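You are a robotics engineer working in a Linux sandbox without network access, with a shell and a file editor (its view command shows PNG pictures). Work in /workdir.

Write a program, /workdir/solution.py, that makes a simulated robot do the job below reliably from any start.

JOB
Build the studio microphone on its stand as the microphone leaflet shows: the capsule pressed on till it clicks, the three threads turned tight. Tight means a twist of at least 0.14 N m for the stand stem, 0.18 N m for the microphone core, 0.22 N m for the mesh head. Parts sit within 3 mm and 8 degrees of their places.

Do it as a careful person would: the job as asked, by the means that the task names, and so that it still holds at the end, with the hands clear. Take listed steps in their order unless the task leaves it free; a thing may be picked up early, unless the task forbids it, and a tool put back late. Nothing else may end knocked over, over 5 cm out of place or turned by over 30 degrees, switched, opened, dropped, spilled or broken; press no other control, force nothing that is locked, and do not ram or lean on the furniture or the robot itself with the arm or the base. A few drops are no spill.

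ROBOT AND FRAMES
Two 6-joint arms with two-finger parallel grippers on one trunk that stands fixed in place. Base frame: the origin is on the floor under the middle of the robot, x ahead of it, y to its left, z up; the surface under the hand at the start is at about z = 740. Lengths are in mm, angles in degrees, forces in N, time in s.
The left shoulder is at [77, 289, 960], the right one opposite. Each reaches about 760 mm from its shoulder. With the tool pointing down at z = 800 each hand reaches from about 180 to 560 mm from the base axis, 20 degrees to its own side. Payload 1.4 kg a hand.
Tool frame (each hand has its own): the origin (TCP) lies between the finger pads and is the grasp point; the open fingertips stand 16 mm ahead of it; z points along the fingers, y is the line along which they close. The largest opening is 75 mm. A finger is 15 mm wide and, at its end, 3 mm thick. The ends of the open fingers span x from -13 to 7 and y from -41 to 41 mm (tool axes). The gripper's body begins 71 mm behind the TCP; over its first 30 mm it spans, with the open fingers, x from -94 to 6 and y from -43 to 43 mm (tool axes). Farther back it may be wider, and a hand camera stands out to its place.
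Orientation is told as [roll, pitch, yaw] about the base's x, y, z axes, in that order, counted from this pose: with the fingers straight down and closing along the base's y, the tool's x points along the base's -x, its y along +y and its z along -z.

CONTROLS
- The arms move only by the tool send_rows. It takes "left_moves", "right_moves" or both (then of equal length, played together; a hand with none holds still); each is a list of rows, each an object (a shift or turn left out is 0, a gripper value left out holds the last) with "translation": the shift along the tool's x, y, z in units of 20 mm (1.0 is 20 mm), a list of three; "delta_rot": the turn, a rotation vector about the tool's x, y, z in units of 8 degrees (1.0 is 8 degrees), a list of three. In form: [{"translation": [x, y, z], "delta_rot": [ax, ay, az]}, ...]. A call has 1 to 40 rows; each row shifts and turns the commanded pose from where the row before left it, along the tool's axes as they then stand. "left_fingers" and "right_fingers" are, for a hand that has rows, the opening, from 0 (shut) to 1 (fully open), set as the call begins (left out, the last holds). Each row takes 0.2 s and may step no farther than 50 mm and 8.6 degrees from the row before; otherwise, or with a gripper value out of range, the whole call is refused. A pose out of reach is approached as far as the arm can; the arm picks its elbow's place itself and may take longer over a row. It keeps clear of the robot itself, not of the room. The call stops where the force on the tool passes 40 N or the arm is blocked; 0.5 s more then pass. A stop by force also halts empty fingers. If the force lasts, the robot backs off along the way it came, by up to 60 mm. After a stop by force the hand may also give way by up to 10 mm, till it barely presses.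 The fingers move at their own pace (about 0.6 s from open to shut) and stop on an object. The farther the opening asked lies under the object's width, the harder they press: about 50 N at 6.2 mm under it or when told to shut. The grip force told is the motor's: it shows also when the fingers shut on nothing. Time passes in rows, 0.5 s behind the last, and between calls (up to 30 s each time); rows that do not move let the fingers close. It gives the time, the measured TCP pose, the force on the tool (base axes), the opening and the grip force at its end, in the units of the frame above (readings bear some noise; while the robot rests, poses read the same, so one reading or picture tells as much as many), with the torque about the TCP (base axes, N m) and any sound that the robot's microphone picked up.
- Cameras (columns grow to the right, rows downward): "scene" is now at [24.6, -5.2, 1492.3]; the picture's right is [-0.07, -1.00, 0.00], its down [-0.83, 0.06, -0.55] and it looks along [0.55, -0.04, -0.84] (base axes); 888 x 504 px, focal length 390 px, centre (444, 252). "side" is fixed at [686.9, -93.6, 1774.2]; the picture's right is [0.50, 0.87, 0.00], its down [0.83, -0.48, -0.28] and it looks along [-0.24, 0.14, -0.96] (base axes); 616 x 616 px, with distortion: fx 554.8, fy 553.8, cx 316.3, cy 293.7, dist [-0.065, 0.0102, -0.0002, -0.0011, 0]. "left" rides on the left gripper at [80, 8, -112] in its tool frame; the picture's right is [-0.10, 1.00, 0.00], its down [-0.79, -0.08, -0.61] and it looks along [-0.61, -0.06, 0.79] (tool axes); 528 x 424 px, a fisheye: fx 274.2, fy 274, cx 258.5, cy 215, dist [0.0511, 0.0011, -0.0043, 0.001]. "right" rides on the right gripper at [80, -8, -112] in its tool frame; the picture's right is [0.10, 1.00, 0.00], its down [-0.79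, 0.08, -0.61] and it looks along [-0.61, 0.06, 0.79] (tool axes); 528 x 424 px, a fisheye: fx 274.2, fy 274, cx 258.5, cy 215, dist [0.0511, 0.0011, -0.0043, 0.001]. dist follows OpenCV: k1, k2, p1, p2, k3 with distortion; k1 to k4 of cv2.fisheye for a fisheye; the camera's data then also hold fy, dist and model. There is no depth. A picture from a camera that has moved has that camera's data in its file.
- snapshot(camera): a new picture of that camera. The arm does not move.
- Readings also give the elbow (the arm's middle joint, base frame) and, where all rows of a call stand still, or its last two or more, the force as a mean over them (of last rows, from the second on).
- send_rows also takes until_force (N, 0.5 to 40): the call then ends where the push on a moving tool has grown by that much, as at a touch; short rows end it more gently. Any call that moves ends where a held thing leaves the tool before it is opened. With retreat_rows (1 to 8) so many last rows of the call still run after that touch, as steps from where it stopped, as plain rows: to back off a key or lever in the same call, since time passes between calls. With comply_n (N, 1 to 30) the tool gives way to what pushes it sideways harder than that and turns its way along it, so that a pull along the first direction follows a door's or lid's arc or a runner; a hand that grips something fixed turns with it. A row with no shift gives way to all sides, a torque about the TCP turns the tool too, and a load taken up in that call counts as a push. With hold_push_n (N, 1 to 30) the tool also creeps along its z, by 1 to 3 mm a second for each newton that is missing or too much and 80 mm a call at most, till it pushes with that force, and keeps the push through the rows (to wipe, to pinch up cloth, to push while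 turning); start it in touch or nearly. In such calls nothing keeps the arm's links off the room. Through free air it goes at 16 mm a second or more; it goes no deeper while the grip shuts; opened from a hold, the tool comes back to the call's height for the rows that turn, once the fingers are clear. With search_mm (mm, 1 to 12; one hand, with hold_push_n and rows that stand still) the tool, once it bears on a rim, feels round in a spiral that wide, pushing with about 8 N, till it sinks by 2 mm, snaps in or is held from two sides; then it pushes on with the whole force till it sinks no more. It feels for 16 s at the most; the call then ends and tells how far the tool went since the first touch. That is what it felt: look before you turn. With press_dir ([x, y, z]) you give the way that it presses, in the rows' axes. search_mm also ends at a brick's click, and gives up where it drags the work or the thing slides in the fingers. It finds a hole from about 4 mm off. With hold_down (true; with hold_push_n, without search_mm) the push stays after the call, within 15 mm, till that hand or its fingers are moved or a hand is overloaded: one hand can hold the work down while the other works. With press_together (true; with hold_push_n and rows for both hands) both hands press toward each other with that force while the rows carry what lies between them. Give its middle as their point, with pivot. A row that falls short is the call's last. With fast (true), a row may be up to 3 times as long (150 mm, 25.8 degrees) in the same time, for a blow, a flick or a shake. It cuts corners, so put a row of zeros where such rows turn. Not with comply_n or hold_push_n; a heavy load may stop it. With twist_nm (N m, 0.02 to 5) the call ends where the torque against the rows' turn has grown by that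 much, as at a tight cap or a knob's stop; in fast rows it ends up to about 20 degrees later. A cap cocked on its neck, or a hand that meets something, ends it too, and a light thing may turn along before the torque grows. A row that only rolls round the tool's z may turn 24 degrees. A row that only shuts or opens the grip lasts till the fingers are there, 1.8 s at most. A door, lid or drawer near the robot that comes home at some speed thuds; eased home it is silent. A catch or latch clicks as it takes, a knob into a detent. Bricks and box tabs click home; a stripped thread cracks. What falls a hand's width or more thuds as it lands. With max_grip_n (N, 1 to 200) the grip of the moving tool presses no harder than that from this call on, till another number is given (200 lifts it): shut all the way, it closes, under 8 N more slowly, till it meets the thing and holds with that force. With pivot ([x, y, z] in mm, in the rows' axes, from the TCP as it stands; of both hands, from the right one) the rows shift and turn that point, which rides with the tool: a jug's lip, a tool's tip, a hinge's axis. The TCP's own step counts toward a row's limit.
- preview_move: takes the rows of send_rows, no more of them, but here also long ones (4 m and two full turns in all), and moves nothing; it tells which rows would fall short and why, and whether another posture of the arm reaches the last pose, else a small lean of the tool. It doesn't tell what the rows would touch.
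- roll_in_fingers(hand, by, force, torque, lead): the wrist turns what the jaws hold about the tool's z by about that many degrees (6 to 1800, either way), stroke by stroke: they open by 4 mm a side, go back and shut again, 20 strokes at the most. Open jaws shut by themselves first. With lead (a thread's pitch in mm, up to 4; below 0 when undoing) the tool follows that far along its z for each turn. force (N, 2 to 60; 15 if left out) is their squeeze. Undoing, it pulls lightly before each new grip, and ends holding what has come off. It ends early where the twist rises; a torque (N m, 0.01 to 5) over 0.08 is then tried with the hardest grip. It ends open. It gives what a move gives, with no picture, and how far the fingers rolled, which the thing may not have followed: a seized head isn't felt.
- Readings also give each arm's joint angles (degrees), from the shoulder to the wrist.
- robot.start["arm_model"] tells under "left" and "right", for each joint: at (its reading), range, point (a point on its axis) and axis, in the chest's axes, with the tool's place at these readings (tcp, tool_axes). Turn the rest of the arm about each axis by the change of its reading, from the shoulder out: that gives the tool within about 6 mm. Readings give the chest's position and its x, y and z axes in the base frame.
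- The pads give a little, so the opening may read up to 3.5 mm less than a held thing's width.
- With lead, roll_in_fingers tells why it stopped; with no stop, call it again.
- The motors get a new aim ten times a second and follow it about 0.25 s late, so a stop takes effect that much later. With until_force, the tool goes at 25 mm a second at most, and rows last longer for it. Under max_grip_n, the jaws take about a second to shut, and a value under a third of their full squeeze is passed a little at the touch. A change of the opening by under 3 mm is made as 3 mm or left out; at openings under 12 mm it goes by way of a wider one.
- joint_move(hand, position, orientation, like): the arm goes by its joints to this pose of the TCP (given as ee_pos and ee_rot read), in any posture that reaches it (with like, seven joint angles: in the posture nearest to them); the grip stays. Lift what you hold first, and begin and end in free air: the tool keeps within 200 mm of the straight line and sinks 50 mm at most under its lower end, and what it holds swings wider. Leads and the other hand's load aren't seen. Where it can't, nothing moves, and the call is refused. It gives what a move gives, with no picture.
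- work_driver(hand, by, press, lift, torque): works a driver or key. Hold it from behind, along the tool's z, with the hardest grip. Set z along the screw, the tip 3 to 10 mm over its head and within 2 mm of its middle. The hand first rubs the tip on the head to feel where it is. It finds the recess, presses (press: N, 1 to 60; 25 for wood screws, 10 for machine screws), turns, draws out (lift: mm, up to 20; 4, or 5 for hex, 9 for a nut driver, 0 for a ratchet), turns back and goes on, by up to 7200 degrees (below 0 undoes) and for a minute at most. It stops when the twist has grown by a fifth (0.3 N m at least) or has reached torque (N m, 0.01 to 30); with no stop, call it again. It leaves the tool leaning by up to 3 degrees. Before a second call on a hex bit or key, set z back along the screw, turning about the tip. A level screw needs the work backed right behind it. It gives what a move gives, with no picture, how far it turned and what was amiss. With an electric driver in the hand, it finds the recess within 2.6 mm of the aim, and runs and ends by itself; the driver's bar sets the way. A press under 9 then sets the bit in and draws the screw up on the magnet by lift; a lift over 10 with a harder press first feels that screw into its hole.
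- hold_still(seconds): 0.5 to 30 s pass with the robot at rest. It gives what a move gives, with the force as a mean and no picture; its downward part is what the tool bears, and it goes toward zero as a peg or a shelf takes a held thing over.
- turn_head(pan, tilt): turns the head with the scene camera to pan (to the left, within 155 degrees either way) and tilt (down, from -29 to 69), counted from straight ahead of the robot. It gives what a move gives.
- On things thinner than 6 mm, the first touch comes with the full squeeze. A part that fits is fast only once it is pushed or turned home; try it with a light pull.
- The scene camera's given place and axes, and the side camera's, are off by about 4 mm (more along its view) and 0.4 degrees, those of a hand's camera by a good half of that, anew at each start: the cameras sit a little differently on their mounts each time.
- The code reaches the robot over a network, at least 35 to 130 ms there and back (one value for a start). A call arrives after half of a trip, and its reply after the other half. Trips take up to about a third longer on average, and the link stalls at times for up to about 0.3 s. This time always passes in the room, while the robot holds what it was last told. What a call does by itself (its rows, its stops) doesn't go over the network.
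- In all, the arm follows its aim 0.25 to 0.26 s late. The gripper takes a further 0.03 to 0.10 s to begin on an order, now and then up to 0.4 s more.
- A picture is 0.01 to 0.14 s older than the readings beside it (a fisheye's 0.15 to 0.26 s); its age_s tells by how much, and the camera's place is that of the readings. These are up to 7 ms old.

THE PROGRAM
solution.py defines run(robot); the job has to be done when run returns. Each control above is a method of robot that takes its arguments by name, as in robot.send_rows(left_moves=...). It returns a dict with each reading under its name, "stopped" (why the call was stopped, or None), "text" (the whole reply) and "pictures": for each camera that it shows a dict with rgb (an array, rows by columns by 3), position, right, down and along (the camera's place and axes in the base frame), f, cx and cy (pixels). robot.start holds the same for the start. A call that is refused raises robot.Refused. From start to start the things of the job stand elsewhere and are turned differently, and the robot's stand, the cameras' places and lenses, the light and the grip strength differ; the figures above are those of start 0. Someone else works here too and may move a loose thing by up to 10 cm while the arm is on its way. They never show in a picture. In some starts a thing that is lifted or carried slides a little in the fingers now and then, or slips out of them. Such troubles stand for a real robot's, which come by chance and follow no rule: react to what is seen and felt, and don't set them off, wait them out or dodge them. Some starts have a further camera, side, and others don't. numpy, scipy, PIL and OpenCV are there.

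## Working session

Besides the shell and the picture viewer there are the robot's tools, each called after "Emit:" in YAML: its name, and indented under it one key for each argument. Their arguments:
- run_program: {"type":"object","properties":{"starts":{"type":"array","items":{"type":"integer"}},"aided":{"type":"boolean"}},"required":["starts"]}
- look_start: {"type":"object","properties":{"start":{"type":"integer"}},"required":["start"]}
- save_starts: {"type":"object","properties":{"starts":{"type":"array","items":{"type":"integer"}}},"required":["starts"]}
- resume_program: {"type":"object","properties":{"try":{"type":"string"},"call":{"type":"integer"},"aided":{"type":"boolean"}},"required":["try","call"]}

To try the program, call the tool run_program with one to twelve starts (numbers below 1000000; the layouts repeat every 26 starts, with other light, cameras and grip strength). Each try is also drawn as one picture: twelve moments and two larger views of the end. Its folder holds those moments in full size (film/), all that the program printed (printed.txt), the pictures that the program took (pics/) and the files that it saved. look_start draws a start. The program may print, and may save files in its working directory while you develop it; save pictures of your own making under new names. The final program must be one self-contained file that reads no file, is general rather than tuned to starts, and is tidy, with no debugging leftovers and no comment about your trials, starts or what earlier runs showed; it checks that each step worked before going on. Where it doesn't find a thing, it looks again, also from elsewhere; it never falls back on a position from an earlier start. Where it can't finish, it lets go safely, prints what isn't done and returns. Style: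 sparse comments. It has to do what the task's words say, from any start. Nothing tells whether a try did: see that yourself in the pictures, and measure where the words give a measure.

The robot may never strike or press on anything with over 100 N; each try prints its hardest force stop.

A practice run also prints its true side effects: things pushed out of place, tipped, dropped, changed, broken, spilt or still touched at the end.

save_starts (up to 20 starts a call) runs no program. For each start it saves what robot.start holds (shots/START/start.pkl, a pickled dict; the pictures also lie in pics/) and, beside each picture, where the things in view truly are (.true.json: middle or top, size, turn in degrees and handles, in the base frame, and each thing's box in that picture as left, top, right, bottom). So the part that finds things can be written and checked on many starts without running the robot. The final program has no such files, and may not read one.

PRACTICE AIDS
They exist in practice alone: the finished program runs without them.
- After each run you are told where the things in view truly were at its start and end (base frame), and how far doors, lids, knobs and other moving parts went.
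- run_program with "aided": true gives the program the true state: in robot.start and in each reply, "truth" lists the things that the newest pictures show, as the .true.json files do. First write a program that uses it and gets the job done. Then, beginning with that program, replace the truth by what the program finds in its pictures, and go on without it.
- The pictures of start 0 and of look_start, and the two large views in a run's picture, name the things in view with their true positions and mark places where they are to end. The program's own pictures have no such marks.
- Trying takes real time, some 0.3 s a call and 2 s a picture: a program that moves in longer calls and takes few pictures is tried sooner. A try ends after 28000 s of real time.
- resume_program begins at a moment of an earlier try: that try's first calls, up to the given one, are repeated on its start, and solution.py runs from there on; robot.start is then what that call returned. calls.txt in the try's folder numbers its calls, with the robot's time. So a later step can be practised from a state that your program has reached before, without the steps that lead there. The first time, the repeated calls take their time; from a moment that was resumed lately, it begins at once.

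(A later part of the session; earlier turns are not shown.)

```bash
cd /workdir; cat src/40_arm.py
```

```text
# ---------------------------------------------------------------- arms

PARK = {"left": [280, 450, 1000], "right": [280, -450, 1000]}
STIFFNESS = np.radians([80, 80, 80, 10, 10, 10])
FRICTION = np.array([0.15, 0.34, 0.22, 0.17, 0.17, 0.17])
LEVERS = np.array([8.0, 8, 7, 4, 3, 2])
SHAKE = np.outer(np.r_[0, 10:-1:-1] / 10 * (-1) ** np.arange(12), [0.45, 1.0, -0.7, 0.5, -0.45, 0.45])
FINGER_RIDGE = np.array([[5.8, 3.5, 12], [5.8, 4.2, 7.5], [5.8, 5.3, 0.7], [5.8, 7.7, -12.2], [5.8, 9.5, -17.4],
                         [5.8, 13.7, -27], [5.8, 17.2, -35.8], [5.8, 21.9, -47]])
FINGER_BACK = np.array([[-3, 0.3, 15.2], [-8.1, 0.3, 13.2], [-13.5, 0.3, 7.3], [-21.7, 0.45, -1.6], [-28.7, 0.9, -11],
                        [-36.3, 1.4, -19.9]])
CAMERA_PLACE = np.array([79.5, 7.8, -111.9])
CAMERA_AXES = np.array([[-0.0976, -0.7872, -0.609], [0.9952, -0.0771, -0.0598], [0.0001, -0.6119, 0.791]])


def finger_outline(opening):
    edges = []
    for sign in (1, -1):
        for line, outward in ((FINGER_RIDGE, sign * Y), (FINGER_BACK, Z - 3 * sign * Y)):
            points, tangents = polyline((line + [0, opening / 2, 0]) * [1, sign, 1], 3)
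            edges.append((points, tangents, np.tile(unit(outward), (len(points), 1)), np.zeros(len(points), bool)))
    return joined(edges)


class Calibration:
    """How the hand and its camera truly lie for given readings, as a Kalman filter fed by pictures."""

    OFFSET, ROOT, SAG, MOUNT, LOCAL = slice(0, 6), slice(6, 9), slice(9, 13), slice(13, 19), slice(19, 25)
    SPREAD = np.r_[1, 1, 1, 1.8, 1.8, 2, 7, 7, 5, 0.05, 0.1, 0.3, 0.3, 2.2, 2.2, 2.2, 0.3, 0.3, 0.3,
                   1.0, 1.0, 1.3, 0.25, 0.25, 0.3]
    PLAY = 0.12

    def __init__(self, chain, side):
        self.chain = chain
        self.x = np.zeros(len(self.SPREAD))
        self.x[self.SAG] = 0.02, 0.1, 0.1, 0
        self.P = np.diag(self.SPREAD ** 2)
        self.slack = 0.0
        mirror = np.array([1, 1 if side == "left" else -1, 1])
        axes = mirror[:, None] * CAMERA_AXES * [mirror[1], 1, 1]
        self.nominal_mount = pose(Rotation.from_matrix(axes).as_matrix(), CAMERA_PLACE * mirror)

    def _bend(self, q, x):
        bend = x[..., self.OFFSET].copy() + 0 * q
        bend[..., 0] -= self.slack
        bend[..., 1:5] += x[..., self.SAG] * self.chain.gravity(q)
        return bend

    def tool(self, q, x=None):
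        x = self.x if x is None else x
        return nudge(shift(x[..., self.ROOT]) @ self.chain.tool(q + self._bend(q, x)), x[..., self.LOCAL])

    def joints(self, T):
        """The readings at which the tool truly has the poses T."""
        true = self.chain.joints(shift(-self.x[self.ROOT]) @ nudge(T, -self.x[self.LOCAL]))
        return true - self._bend(np.nan_to_num(true) - self.x[self.OFFSET], self.x)

    def mount(self, x=None):
        return nudge(self.nominal_mount, (self.x if x is None else x)[..., self.MOUNT])

    def displace(self, step):
        self.x[self.LOCAL][:3] += step

    def moved(self, change):
        self.slack = np.clip(self.slack + change[0], -self.PLAY, self.PLAY)
        keep = np.ones(len(self.x))
        keep[self.LOCAL] = np.exp(-norm(change) / 40 - 0.02)
        self.x *= keep
        self.P = self.P * np.outer(keep, keep) + np.diag((1 - keep ** 2) * self.SPREAD ** 2)

    def _learn(self, view, camera, locate, least, loose=()):
        view.T = camera(self.x)
        J = step_between(view.T, camera(self.x + 0.01 * np.eye(len(self.x)))).T / 0.01
        before = np.diag(np.r_[np.zeros(6), loose] ** 2)
        before[:6, :6] = J @ self.P @ J.T
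        step, after, matched, is_loose = locate(before)
        good = matched.sum() >= least and step @ np.linalg.solve(before, step) < 40
        if good:
            gain = self.P @ J.T @ np.linalg.inv(before[:6, :6])
            self.x = self.x + gain @ step[:6]
            self.P = self.P - gain @ (before - after)[:6, :6] @ gain.T
        view.T = camera(self.x)
        return (step[6:], np.sqrt(np.trace(after[6:, 6:])), (matched & is_loose).sum()) if good else None

    def learn_mount(self, view, opening):
        return self._learn(view, self.mount, lambda spread: view.locate(
            lambda: finger_outline(opening), -view.bright, -np.inf, spread), 45)

    def learn_place(self, view, q, board, base, doubt):
        """Learns from the board's edges. Gives the base's shift, the doubt left and its edges matched, or None."""
        return self._learn(view, lambda x: self.tool(q, x) @ self.mount(x),
                           lambda spread: locate_on_board(view, board, base, spread), 30, [doubt, doubt])


class Arm:
    """One arm with its hand. Poses handed in and out are true ones; the calibration stands between."""

    def __init__(self, robot, side):
        self.robot, self.side = robot, side
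        self.chain = Chain(robot.start, side)
        self.model = Calibration(self.chain, side)
        self.q, self.drag = None, np.zeros(6)
        self.shut, self.part, self.grip = False, None, None
        self.read(robot.start)
        self.command, self.home = self.q.copy(), self.chain.joints(pose(TOOL_DOWN, PARK[side]))

    def read(self, reply):
        side = self.side
        R = Rotation.from_euler("xyz", reply[side + "_ee_rot"], degrees=True).as_matrix() @ TOOL_DOWN
        q = self.chain.joints(pose(R, reply[side + "_ee_pos"]))
        if self.q is not None:
            self.model.moved(q - self.q)
        self.q, self.reply, self.opening = q, reply, reply[side + "_gripper_width"]

    @property
    def pose(self):
        return self.model.tool(self.q)

    @property
    def held_pose(self):
        return self.pose @ self.grip.H

    def run(self, commands, opening=None, **options):
        """Plays joint commands, one a row, or more where a step would be too long."""
        q = np.vstack([self.command, commands])
        if np.isnan(q).any():
            raise Trouble("a pose is out of reach")
        steps = step_between(self.chain.tool(q[:-1]), self.chain.tool(q[1:]))
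        counts = 1 + np.maximum(norm(steps[:, :3]) / 47, norm(steps[:, 3:]) / 8.2).astype(int)
        commands = np.vstack([np.linspace(a, b, n + 1)[1:] for a, b, n in zip(q, q[1:], counts)])
        if opening is not None:
            options[self.side + "_fingers"] = float(np.clip(opening / 75, 0, 1))
        for first in range(0, len(commands), 40):
            chunk = np.vstack([self.command, commands[first:first + 40]])
            poses = self.chain.tool(chunk)
            steps = inverse(poses[:-1]) @ poses[1:]
            rows = [{"translation": (D[:3, 3] / 20).tolist(), "delta_rot": (turn_vector(D[:3, :3]) / 8).tolist()}
                    for D in steps]
            self.read(self.robot.send_rows(**{self.side + "_moves": rows}, **options))
            self.command = chunk[-1]
            for change in np.diff(chunk, axis=0):
                self.drag = np.clip(self.drag + change, -FRICTION, FRICTION)
            if self.reply["stopped"] or any(key.startswith(self.side + " hand out of reach") for key in self.reply):
                self.command = self.q.copy()
                raise Trouble("the %s hand was stopped: %s" % (self.side, self.reply["stopped"] or "out of reach"))
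            if self.part is not None and not self.spans(self.grip.width):
                raise Trouble("the %s slipped in the fingers" % self.part.name)

    def spans(self, width):
        return max(width - 5.5, 1.5) < self.opening < width + 2.5

    def parked(self):
        return np.abs(self.q - self.home).max() < 3

    def go_home(self):
        """Goes to the parking place by the joints; the robot's command is then known exactly."""
        self.read(self.robot.joint_move(hand=self.side, position=PARK[self.side], orientation=[0, 0, 0]))
        self.command = self.home.copy()

    def follow(self, waypoints, speed=1.0):
        """Moves through joint waypoints, easing in and out and lingering at corners."""
        q = np.vstack([self.command, waypoints])
        if np.isnan(q).any():
            raise Trouble("a pose is out of reach")
        q = np.vstack([np.linspace(a, b, int(np.abs(b - a).max()) + 2) for a, b in zip(q, q[1:])])
        poses = self.chain.tool(q)
        steps = step_between(poses[:-1], poses[1:])
        cost = np.max([norm(steps[:, :3]) / 38, norm(steps[:, 3:]) / 7.5, np.abs(np.diff(q, axis=0)).max(1) / 9], 0)
        if len(q) > 3:
            ways = unit(np.diff(q, axis=0) * LEVERS)
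            cost[1:-1] += (cost[1:-1] < 1e-9) * (1 - dot(ways[:-2], ways[2:])) * speed * (norm(q[-1] - q[0]) > 5)
        time = np.r_[0, np.cumsum(cost / speed + 1e-9)]
        n = int(np.ceil(time[-1] + min(2, 2 * time[-1])))
        pace = np.minimum(1, np.minimum(np.arange(1, n + 1), np.arange(n, 0, -1)) / 2.9)
        at = np.cumsum(pace) / pace.sum() * time[-1]
        rows = np.array([np.interp(at, time, joint) for joint in q.T]).T
        self.run(np.vstack([rows, rows[-1], rows[-1]]))

    def line(self, target, speed=1.0):
        self.follow(self.model.joints(straight(self.pose, target)), speed)

    def glide(self, waypoints, speed=0.4):
        """Follows a short way with the lead that the joints' friction calls for."""
        self.follow(waypoints + np.clip(waypoints - self.q, -FRICTION, FRICTION), speed)

    def settle(self, target, within=0.6, rounds=3, tip=np.eye(4)):
        """Brings the tip to its target. A dying shake undoes the joints' friction and shows where the command truly is."""
        self.command = np.clip(self.command, self.q + self.drag - 0.3, self.q + self.drag + 0.3)
        for _ in range(rounds):
            miss = step_between(self.pose @ tip, target @ tip)
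            if norm(miss[:2]) < within and abs(miss[2]) < 0.7 + within and norm(miss[3:]) < 1:
                break
            self.run(self.model.joints(target) + SHAKE)
            self.drag, self.command = np.zeros(6), 0.4 * self.command + 0.6 * self.q

    def lean(self, q, force, torque=(0, 0, 0)):
        """The lead of the command with which the tool exerts this force (N) and torque (N m)."""
        return self.chain.jacobian(q).T @ np.r_[np.degrees(force) / 1000, torque] / STIFFNESS

    def effort(self):
        """The likeliest force and torque that the tool exerts, from how far the joints trail their command."""
        A = self.chain.jacobian(self.q).T * np.r_[np.degrees([1e-3] * 3), 1, 1, 1]
        usual, noise = np.diag([3, 3, 5, 0.12, 0.12, 0.6]) ** 2, np.diag(0.2 * STIFFNESS) ** 2
        trail = self.command - self.q - self.drag
        return usual @ A.T @ np.linalg.solve(A @ usual @ A.T + noise, STIFFNESS * trail)

    def fingers(self, opening):
        if abs(opening - self.opening) > 3:
            self.run([self.command] * (2 + int(abs(opening - self.opening) / 15)), opening)

    def squeeze(self, force, width):
        self.shut = True
        self.run([self.command] * 6, 0, max_grip_n=force)
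        if not self.spans(width):
            raise Trouble("a grip on %.0f mm closed to %.0f mm" % (width, self.opening))

    def take(self, part, grip):
        H = inverse(self.pose) @ part.pose
        self.squeeze(part.squeeze, grip.width)
        self.part, self.grip = part, squared(H, grip)
        part.pose, part.held = None, True

    def release(self):
        """Stops pushing, then opens the fingers a little."""
        part, self.part, self.shut = self.part, None, False
        if part is not None:
            part.held = False
        opening = max(self.opening, self.grip.width if part else 0) + 2 * MARGIN + 1.5
        with suppress(Trouble):
            self.follow([self.q], 0.5)
        self.fingers(min(75, opening))

    def snapshot(self):
        return View(self.robot.snapshot(camera=self.side)["pictures"][self.side])

    def gap(self, q, solids, opening=None):
        """Clearance of the forearm and the hand at the joint angles q (n, 6): as it is, or empty and so far open."""
        balls = hand_balls(self.opening if opening is None else opening)
        if opening is None and self.part is not None:
            balls = np.vstack([balls, np.pad(carry(self.grip.H, self.part.points), [(0, 0), (0, 1)])])
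        shoulder, elbow, fourth, centre, _ = self.chain.links(q)
        T, motor = self.model.tool(q), self.chain.motor(q)
        links = np.stack([fourth, (2 * fourth + elbow) / 3, (centre + 2 * motor) / 3, motor], 1)
        upper = shoulder[:, None] + np.linspace(-0.2, 1, 7)[:, None] * (elbow - shoulder)[:, None]
        own = norm(upper - carry(T, [CAMERA_PLACE * [1, 0, 1]])).min(1) - 88
        return np.min([clearance(carry(T, balls[:, :3]), balls[:, 3], solids),
                       clearance(links, np.array([55.0, 55, 44, 44]), solids), np.where(own < 0, own, np.inf)], 0)

    def solids(self):
        """The arm as it stands, for the other one to keep clear of."""
        shoulder, elbow, fourth, centre, _ = self.chain.links(self.q)
        T, half = self.pose, self.opening / 2
        load = [] if self.part is None else self.part.solids(self.held_pose, 10)
        return [rod(shoulder, elbow, 45), rod(elbow, fourth, 50), rod(fourth, centre, 40),
                rod(centre, self.chain.motor(self.q), 35),
                box(T, [-94, -48, -200], [8, 48, -56], 10), box(T, [8, -20, -140], [105, 20, -95], 10),
                box(T, [-65, -half - 22, -56], [7, half + 22, -20], 10),
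                box(T, [-32, -half - 8, -20], [7, half + 8, 16], 10)] + load

    def _raised(self, q):
        """Postures that lift the hand from q, drawing it back or tipping it up where the arm is too short."""
        T, found = self.model.tool(q), []
        back, tip = grid(np.arange(0, 161, 20.0), np.arange(0, 41, 5.0))
        order = np.argsort(back + 3 * tip)
        steps = np.c_[-np.outer(back, heading(q[0])), -np.outer(tip, heading(q[0] + 90))][order]
        for up, drawn in ((25, 0), (50, 0), (90, 0), (150, 20), (220, 60), (40, 50), (120, 130), (260, 160)):
            options = self.model.joints(nudge(T, steps + np.r_[up * Z - drawn * heading(q[0]), 0, 0, 0]))
            found += list(options[self.chain.room(options) > 2][:1])
        return found

    def _escape(self, q, solids):
        """Postures that lead from q, step by step, to more room, and on upward from there."""
        draw, found = np.random.default_rng(0), [q]
        for _ in range(5):
            ways = found[-1] + np.linspace(0, 35, 6)[:, None, None] * unit(draw.normal(size=(120, 6))) / LEVERS
            gaps = self.gap(ways.reshape(-1, 6), solids).reshape(6, -1)
            gain = (gaps[-1] - gaps[0]) * (gaps.min(0) >= gaps[0]) * (self.chain.room(ways[-1]) > 1)
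            if gaps[0, 0] > 30 or gain.max() < 1:
                break
            found.append(ways[-1, gain.argmax()])
        return found[1:] + self._raised(found[-1]) * (len(found) > 1)

    def route(self, goal, solids):
        """Joint waypoints that lead to goal clear of the solids: the shortest way through a few drawn postures."""
        ends = np.array([self.q, goal])
        tight = self.gap(ends, solids)

        def free(q, margin):
            away = norm((q[:, None] - ends) * LEVERS)
            return self.gap(q, solids) > np.minimum(margin, (tight - 0.7 + away / 6).min(1))

        draw = np.random.default_rng(0)
        seeds = np.array([q for end in ends for q in self._raised(end) + self._escape(end, solids)] + list(ends))
        share = draw.random((500, 1))
        drawn = share * draw.choice(seeds, 500) + (1 - share) * draw.choice(seeds, 500)
        drawn += draw.normal(size=(500, 6)) * [4, 12, 10, 14, 10, 10] - [0, 8, 0, 8, 0, 0]
        drawn = drawn[self.chain.room(drawn) > 3]
        for margin in (28, 15, 5):
            nodes = np.vstack([ends, seeds[:-2][free(seeds[:-2], margin)], drawn[free(drawn, margin + 8)][:70]])
            lengths, sound = norm((nodes[:, None] - nodes) * LEVERS) + 30, set()
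            for _ in range(250):
                before = dijkstra(lengths, indices=1, return_predecessors=True)[1]
                if before[0] < 0:
                    break
                path = [0]
                while path[-1] != 1:
                    path.append(before[path[-1]])
                for a, b in set(zip(path, path[1:])) - sound:
                    if free(np.linspace(nodes[a], nodes[b], int(lengths[a, b] / 5)), margin).all():
                        sound.add((a, b))
                    else:
                        lengths[a, b] = lengths[b, a] = np.inf
                if sound.issuperset(zip(path, path[1:])):
                    return nodes[path[1:]]
        raise Trouble("the %s hand has no free way" % self.side)

    def way_out(self, T, height, solids):
        """Joint waypoints, from T on, that draw the hand clear within the plane of its pads, upward if it can."""
        closing, best, merit = T[:3, 1], None, 0
        up, home = (unit(way - dot(way, closing) * closing) for way in (Z, unit((self.chain.root - T[:3, 3]) * [1, 1, 0])))
        back = unit(-T[:3, 2] + dot(T[:3, 2], up) * up)
        ways = [up, up + 0.3 * home, up + 0.5 * back, up + 0.7 * home, up + 1.2 * back, 1.2 * back + 0.3 * up, -1.2 * T[:3, 2]]
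        share = np.linspace(0, 1, int(height / 3) + 2)[:, None]
        for tip, way in itertools.product((0, 8, -8, 18, -18), ways):
            q = self.model.joints(nudge(T, share * np.r_[height * way, tip * closing]))
            q = q[np.minimum.accumulate(self.chain.room(q)) > 0.5]
            gaps = self.gap(q, solids)
            q = q[np.minimum.accumulate(gaps) > np.minimum(gaps[:1], 6) - 1]
            score = len(q) / len(share) + (len(q) > 0 and (self.part is not None or gaps[len(q) - 1] > 10))
            if score > merit:
                best, merit = q, score
            if merit == 2:
                break
        if best is None:
            raise Trouble("a pose is out of reach")
        return best

    def vantage(self, point, distance, solids, screens, shun=None, rise=52):
        """Joint angles for a look at point past the screens, and its cost; across the sight from shun, if given."""
        side, up, low, far = grid(np.arange(0, 360, 15.0), np.arange(5, 81, 10.0), np.array([-10.0, 2, 14, 26]),
                                  np.array([1, 1.25, 1.6, 2.1]))
        sight = aim(side, 90 - up)[..., 2]
        R = aim(side, 90 - up + low - 37.7)
        q = self.model.joints(pose(R, point - (distance * far)[:, None] * sight - R @ self.model.mount()[:3, 3]))
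        cost = norm(q - self.q) / 150 + np.abs(up - rise) / 25 + np.abs(low - 12) / 25 + 2.5 * np.log(far)
        cost += np.maximum(0, 1 - self.chain.room(q) / 15)
        if shun is not None:
            cost += 4 * np.cos(np.radians(side - bearing(point - shun))) ** 2
        keep = np.flatnonzero(self.chain.room(q) > 4)
        keep = keep[self.gap(q[keep], solids) > 18]
        if not len(keep):
            return None, np.inf
        rays = point - (np.linspace(0.12, 1, 36) * distance * far[keep, None])[..., None] * sight[keep, None]
        free = clearance(rays, np.zeros(36), [screen._replace(pad=0) for screen in screens])
        cost = cost[keep] + np.clip(14 - free, 0, 20) / 3
        return q[keep[cost.argmin()]], cost.min()
```

```bash
cd /workdir; cat src/50_grasp.py src/60_bench.py
```

```text
# ---------------------------------------------------------------- choosing grips

# H is the part's pose in the tool's frame, lean its tilt there, cost what the grip's weakness costs.
Grip = namedtuple("Grip", "H lean width cost")
# start is the part's pose, and spin and askew (a pose in the tool's frame) tell how the open fingers come round it.
Move = namedtuple("Move", "arm grip start spin askew target")
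REGRIP_COST = 1.5


@cache
def grips_of(part):
    """Grips across the part's walls; the part leans in the plane of the pads."""
    grips = []
    for band, lean in itertools.product(part.bands, np.arange(-140, 141, 5.0)):
        R = about(Y, 180 + lean)
        inward, up = -R[:, 0], R[:, 2]
        wall = np.arange(band.low + 0.5, band.high)
        corner = np.array([PAD_FRONT if lean >= 0 else -8, 0, 16])
        hand, fingers = hand_balls(2 * band.radius + 2 * MARGIN), hand_balls(2 * band.radius + 2.5)
        found = []
        for low, offset in itertools.product(np.arange(band.low - 14, band.high, 2.0), np.arange(-12, 13, 2.0)):
            H = pose(R @ about(Z, band.spin), corner + offset * inward - low * up)
            line = H[:3, 3] + wall[:, None] * up + np.outer([-2, 0, 2], inward)[:, None]
            touch = ((line[..., 0] > -9) & (line[..., 0] < 6.5) & (line[..., 2] > -12) & (line[..., 2] < 15.5)).sum(1).min()
            lever = abs(low + 8 - part.height / 2) * min(part.radius, 22) / 2000
            found.append((low, offset, H, 3 * max(0, 1 - touch / 18) ** 2 + lever if touch >= 4 else np.inf))
        for _, group in itertools.groupby(found, lambda grip: (grip[0] + 4) // max(2, min(part.height // 7, 12))):
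            _, _, H, cost = min(group, key=lambda grip: grip[3] + 0.02 * abs(grip[1]))
            if (np.isfinite(cost) and clearance(hand[None, :, :3], hand[:, 3], part.solids(H))[0] > 2
                    and clearance(fingers[None, :, :3], fingers[:, 3], part.solids(H))[0] > 1):
                grips.append(Grip(H, lean, 2 * band.radius, cost))
    return grips


def squared(H, grip):
    """The pose H in the tool's frame, once the pads have closed on the part as in grip."""
    lean = np.degrees(np.arctan2(-H[0, 2], -H[2, 2]))
    return grip._replace(H=pose(about(Y, lean - grip.lean) @ grip.H[:3, :3], H[:3, 3] * [1, 0, 1]), lean=lean)


def askew(grip, angle):
    """The grip with the pads at an angle to the part's walls; they square the part as they close."""
    origin, axis = grip.H[:3, 3], grip.H[:3, 2]
    return grip._replace(H=swing(origin + axis * dot(8 * Z - origin, axis), np.cross(Y, axis), angle) @ grip.H)


def tool_for(T, spin, H):
    return T @ pose(about(Z, spin)) @ inverse(H)


def tool_like(part, T, H, old):
    """The tool pose that has the part at T in the grip H and closes most nearly as old does."""
    spin = bearing(old[:3, 1] @ T[:3, :3]) - bearing(Y @ H[:3, :3])
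    return tool_for(T, spin * part.round, H)


def lifted(T, height):
    """Tool poses raised within the plane of the pads."""
    closing = T[..., :3, 1]
    return shift(np.asarray(height)[..., None] * unit(Z - closing[..., 2:] * closing)) @ T


def posture_cost(arm, T, solids, floors, opening, rise):
    """How awkward it is to have the tool at the poses T (n, 4, 4) and to rise from there."""
    cost = np.full(len(T), np.inf)
    balls = hand_balls(opening)
    at = np.flatnonzero((T[:, 2, :3] @ balls[:, :3].T - balls[:, 3]).min(1) + T[:, 2, 3] > TABLE_Z)
    at = at[arm.chain.room(arm.chain.joints(T[at])) > -5]
    q = arm.model.joints(T[at])
    room = np.minimum(arm.chain.room(q), arm.chain.room(arm.model.joints(lifted(T[at], rise))))
    at, q, room = at[room > 2], q[room > 2], room[room > 2]
    low = clearance(carry(T[at], balls[:, :3]), balls[:, 3], floors)
    at, q, room, low = (values[low > 0.6] for values in (at, q, room, low))
    gap, far = arm.gap(q, solids, opening), norm((T[at, :3, 3] - arm.chain.root)[:, :2])
    clear = at[gap > 0.5]
    above, behind = (arm.gap(np.nan_to_num(arm.model.joints(out)), solids, opening)
                     for out in (lifted(T[clear], 25), T[clear] @ shift(-30 * Z)))
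    gap[gap > 0.5] = np.minimum(gap[gap > 0.5], np.maximum(above, behind))
    cost[at] = np.where(gap > 0.5, 2 * np.maximum(0, 1 - room / 15) ** 2 + 2 * np.maximum(0, 1 - gap / 12) ** 2
                        + 0.7 * np.maximum(0, 1 - low / 4) + 2 * T[at, 2, 1] ** 2
                        + (q[:, 4] / 110) ** 2 + (q[:, 5] / 200) ** 2 + np.maximum(0, far - 500) / 130, np.inf)
    return cost


def reach_costs(arm, spins, poses, grips, solids, board, rise=30):
    """The cost for each pose of a part, each grip and each spin about the part's axis."""
    costs = np.empty((len(poses), len(grips), len(spins)))
    widths = np.array([grip.width for grip in grips])
    for width in np.unique(widths):
        tools = tool_for(pose(), spins, np.array([grip.H for grip in grips if grip.width == width])[:, None])
        for cost, T in zip(costs, poses):
            cost[widths == width] = posture_cost(arm, T @ tools.reshape(-1, 4, 4), solids, floors(board),
                                                 width + 2 * MARGIN, rise).reshape(tools.shape[:2])
    return costs


def shuts_freely(part, T, grip, solids):
    """Whether the fingers can close on the part at T without meeting these solids."""
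    balls = hand_balls(grip.width)
    return clearance(carry(tool_for(T, 0, grip.H), balls[:, :3])[None], balls[:, 3], solids)[0] > 0.5


def strokes(costs, limit=3.5):
    """For each spin, through how many degrees the hand can turn clockwise from there."""
    free, left = costs < limit, np.zeros(costs.shape)
    for _ in range(costs.shape[-1]):
        left = np.where(free & np.roll(free, 1, -1), np.roll(left, 1, -1) + 360 / costs.shape[-1], 0)
    return left


def resting_places(part, board, solids, arms):
    """Poses, upright and lying, at free spots of the board within easy reach."""
    size = min(part.size, 55)
    x, y = grid(*[np.arange(size + 8 - half, half - size - 7, 10.0) for half in BOARD_HALF])
    spots = carry(board, np.c_[x, y, 0 * x + 12])
    free = clearance(spots[:, None], np.zeros(1), solids, size + 45) - size
    cost = np.min([np.abs(norm(spots[:, :2] - arm.chain.root[:2]) - 330) for arm in arms], 0) / 4 - free
    cost[free < 12] = np.inf
    axes = np.vstack([Z, heading(np.arange(0, 360, 45.0))])[[part.round] + [part.height > 15] * 8]
    poses = np.zeros((0, 4, 4))
    while np.isfinite(cost.min()) and len(poses) < 8 * len(axes):
        spot = spots[cost.argmin()]
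        cost[norm(spots - spot) < 75] = np.inf
        found = part.rest(part.around(spot, axes), board)
        points = carry(found, part.points)
        on_board = (np.abs(carry(inverse(board) @ found, part.points)[..., :2]) < BOARD_HALF).all((1, 2))
        poses = np.vstack([poses, found[on_board & (clearance(points, 0 * points[0, :, 0], solids) > 8)]])
    return poses


def plan_move(part, grips, arms, finish, board, solids, shunned=()):
    """The next move of the part: straight to its place (target None), or to a resting place for a better grip.

    finish gives, for each arm and grip, the cost of putting the part in its place.
    """
    weak = np.array([grip.cost for grip in grips])
    poses = np.array([part.pose] + [part.flipped(part.pose)] * part.either_way)
    picks, angles = [], []
    for angle in (0, -7, 7, -14, 14) if part.round else (0,):
        slanted, near = [askew(grip, angle) for grip in grips], solids + part.solids(pad=2) * bool(angle)
        picks.append([reach_costs(arm, part.spins, poses, slanted, near, board) for arm in arms])
        angles.append(angle)
        if np.min(picks[0]) < 2:
            break
    picks = np.array(picks)
    tried = [[sum(move.arm is arm and abs(move.grip.lean - grip.lean) < 15 for move in shunned) for grip in grips]
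             for arm in arms]
    start = picks.min((0, 2, 4)) + weak + tried
    total, targets = (start + finish)[None], [None]
    if total.min() > 2 * REGRIP_COST:
        places = resting_places(part, board, solids, arms)
        there = np.full((len(places),) + start.shape, np.inf)
        for hand, arm in enumerate(arms):
            useful = np.union1d(np.argsort(start[hand])[:110], np.argsort(finish[hand] + weak)[:60])
            there[:, hand, useful] = reach_costs(arm, part.spins[::2], places, [grips[k] for k in useful], solids, board).min(-1)
        left = (there + weak + finish).min((1, 2)) + REGRIP_COST
        for _ in range(2):
            onward = np.minimum(finish, (there + left[:, None, None]).min(0, initial=np.inf))
            left = (there + weak + onward).min((1, 2)) + REGRIP_COST
        total, targets = np.vstack([total, start + there + left[:, None, None]]), targets + list(places)
    if not np.isfinite(total.min()):
        raise Trouble("no grip on the %s leads to its place" % part.name)
    target, arm, grip = cheapest(total)
    slant, way, spin = cheapest(picks[:, arm, :, grip])
    return Move(arms[arm], grips[grip], poses[way], part.spins[spin], askew(grips[grip], angles[slant]).H, targets[target])


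# ---------------------------------------------------------------- the bench

# Spots of the board's frame that each hand looks at to search the bench. The first two serve for its calibration.
SWEEP = {"left": [(0, 170, 400), (0, 0, 300), (0, 400, 300), (190, 330, 300), (190, 80, 300), (-110, 200, 280)],
         "right": [(0, -170, 400), (0, 0, 300), (190, -200, 300), (-110, -150, 280)]}


class Bench:
    """The two arms at the layout: they look, find parts, pick them up and put them down."""

    def __init__(self, robot):
        self.robot, self.arms = robot, [Arm(robot, side) for side in PARK]
        self.layout, self.head, self.whites, self.tried = None, None, {}, []
        self.mishaps = Trouble, ValueError, robot.Refused

    def other(self, arm):
        return self.arms[arm is self.arms[0]]

    def solids(self, *without):
        return self.layout.solids(*without) + keep_out(self.layout.board)

    def obstacles(self, arm):
        return floors(self.layout.board) + self.solids() + self.other(arm).solids()

    def begin(self):
        for arm in self.arms:
            arm.go_home()
        for pan, tilt in ((0, 58), (8, 52), (-8, 64)):
            self.robot.turn_head(pan=pan, tilt=tilt)
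            view = self.head_view()
            board = find_board(view)
            if board is not None:
                break
        else:
            raise Trouble("the work board is not to be seen")
        self.layout, self.head = Layout(board), view.T
        self.survey()
        self.sweep(2)
        for part in self.layout.loose():
            if part.pose is None:
                self.layout.seek(part, [])

    def head_view(self):
        return View(self.robot.snapshot(camera="scene")["pictures"]["scene"])

    def balance(self, view, camera):
        white = board_colour(view, self.layout.board)
        view.white = self.whites[camera] = self.whites.get(camera, view.log.mean()) if white is None else white

    def survey(self):
        for arm in self.arms:
            self.park(arm)
        view = self.head_view()
        view.T = self.head
        self.balance(view, "scene")
        self.layout.survey(view)

    def sweep(self, count=None, rise=52):
        for arm in self.arms:
            for x, y, distance in SWEEP[arm.side][:count]:
                spot = carry(self.layout.board, [[x, y, 0]])[0]
                if self.face(arm, spot, distance, self.layout.solids(self.layout.base), rise=rise):
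                    self.layout.note(self.look(arm))
            self.park(arm)

    def look(self, arm):
        """A picture from the hand, which also trims the arm's calibration and the base's place."""
        view, layout, base = arm.snapshot(), self.layout, self.layout.base
        if arm.opening > 20 and arm.part is None:
            arm.model.learn_mount(view, arm.opening)
        view.T, view.screens = arm.pose @ arm.model.mount(), self.other(arm).solids()
        for hand in self.arms:
            for piece in hand_pieces(hand.opening):
                view.shade(view.covered, carry(hand.pose, piece), 2)
        hands = view.covered.copy()
        load = [] if arm.part is None else arm.part.solids(arm.held_pose)
        for solid in layout.solids(base) + base.solids()[1:] + view.screens + load:
            view.shade(view.covered, corners(solid), 4)
        found = arm.model.learn_place(view, arm.q, layout.board, base.pose[:3, 3], base.doubt)
        if found is not None and found[2] > 15:
            layout.move_stack(shift([*found[0], 0]))
            base.doubt = max(0.5, found[1])
        self.balance(view, arm.side)
        view.covered = hands
        return view

    def travel(self, arm, goal):
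        try:
            way = arm.route(goal, self.obstacles(arm))
        except Trouble:
            self.rise(arm, 50)
            way = arm.route(goal, self.obstacles(arm))
        arm.follow(way)

    def face(self, arm, point, distance, screens, shun=None, rise=52):
        """Brings the hand's camera to where it sees the point. False where there is no such place."""
        goal = arm.vantage(point, distance, self.obstacles(arm), screens, shun, rise)[0]
        if goal is not None:
            self.travel(arm, goal)
        return goal is not None

    def park(self, arm):
        if not arm.parked():
            self.travel(arm, arm.home)
            arm.go_home()

    def hover(self, arm, T, height):
        """Travels to where the way in to the tool pose T begins."""
        self.park(self.other(arm))
        self.travel(arm, arm.way_out(T, height, self.obstacles(arm))[-1])

    def rise(self, arm, height=45):
        arm.follow(arm.way_out(arm.pose, height, self.obstacles(arm)), 0.5)

    def descend(self, arm, T, height=45):
        """Goes the way in to the tool pose T, with a halt to trim the aim."""
        way = arm.way_out(T, height, self.obstacles(arm))[::-1]
        if len(way) > 5:
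            arm.glide(way[:-3], 0.6)
            arm.settle(arm.model.tool(way[-4]), 1.5, 1)
        arm.glide(way[-3:])
        arm.settle(T, 1, 2)

    def close_view(self, part, shun=None):
        """A picture of the part's believed place from the hand that gets the best one."""
        point, screens = part.middle(), self.layout.solids(part)
        distance, solids = max(210, 2 * part.height), floors(self.layout.board) + self.solids()
        arm = min(self.arms, key=lambda arm: arm.vantage(point, distance, solids, screens, shun)[1]
                  + norm(point - arm.chain.root) / 150)
        self.park(self.other(arm))
        if not self.face(arm, point, distance, screens, shun):
            raise Trouble("no hand gets a look at the %s" % part.name)
        return self.look(arm)

    def find(self, part):
        """Makes sure of a loose part's pose by a close look, searching ever wider for it."""
        shunned = []
        for attempt in range(5):
            if part.pose is None:
                self.survey()
            if part.pose is None or clashes(part, part.pose, shunned):
                self.sweep(rise=(52, 70, 35)[attempt % 3])
                self.layout.seek(part, shunned)
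            if part.pose is not None:
                if self.layout.confirm(part, self.close_view(part)):
                    return
                shunned, part.pose = part.solids() + shunned * (attempt % 3 < 2), None
        raise Trouble("the %s is not to be found" % part.name)

    def pick(self, part, move):
        """Picks the part up as planned. False where a last look shows it elsewhere."""
        arm, part.pose = move.arm, move.start
        T = tool_for(part.pose, move.spin, move.askew)
        self.tried.append(move)
        arm.fingers(move.grip.width + 2 * MARGIN)
        self.hover(arm, T, 45)
        view = self.look(arm)
        astray = anchor(view, [part], self.layout.solids(part), part.middle(), 7)
        if not self.layout.confirm(part, view):
            part.pose = None
        if part.pose is None or (np.abs(part.pose - move.start)[:3, 2:] > [0.12, 4]).any():
            self.tried.pop()
            return False
        part.pose = shift(-astray) @ part.pose
        self.descend(arm, tool_like(part, part.pose, move.askew, T))
        self.layout.views = []
        arm.take(part, move.grip)
        self.rise(arm)
        return True

    def put_down(self, arm, targets):
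        """Lays or stands the held part at the handiest of these poses."""
        part = arm.part
        for drop in (0, 2, 4, 7, 10):
            costs = reach_costs(arm, part.spins, shift(drop * Z) @ targets, [arm.grip], self.solids(), self.layout.board)[:, 0]
            if np.isfinite(costs).any():
                break
        else:
            raise Trouble("there is no place to put the %s down" % part.name)
        target, spin = cheapest(costs)
        T = shift(drop * Z) @ tool_for(targets[target], part.spins[spin], arm.grip.H)
        self.hover(arm, T, 40)
        self.look(arm)
        self.descend(arm, lifted(T, -0.5), 40)
        arm.release()
        part.pose, part.doubt = targets[target], 2
        self.rise(arm)

    def fetch(self, part, finish):
        """Gets the part into a grip that finish, a cost for arms and grips, allows. Gives the arm."""
        for arm in self.arms:
            if arm.part is part:
                return arm
        for _ in range(8):
            self.find(part)
            move = plan_move(part, grips_of(part), self.arms, finish, self.layout.board, self.solids(part), self.tried)
            if self.pick(part, move):
                if move.target is None:
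                    return move.arm
                self.put_down(move.arm, move.target[None])
                self.tried.pop()
        raise Trouble("the %s could not be picked up" % part.name)
```

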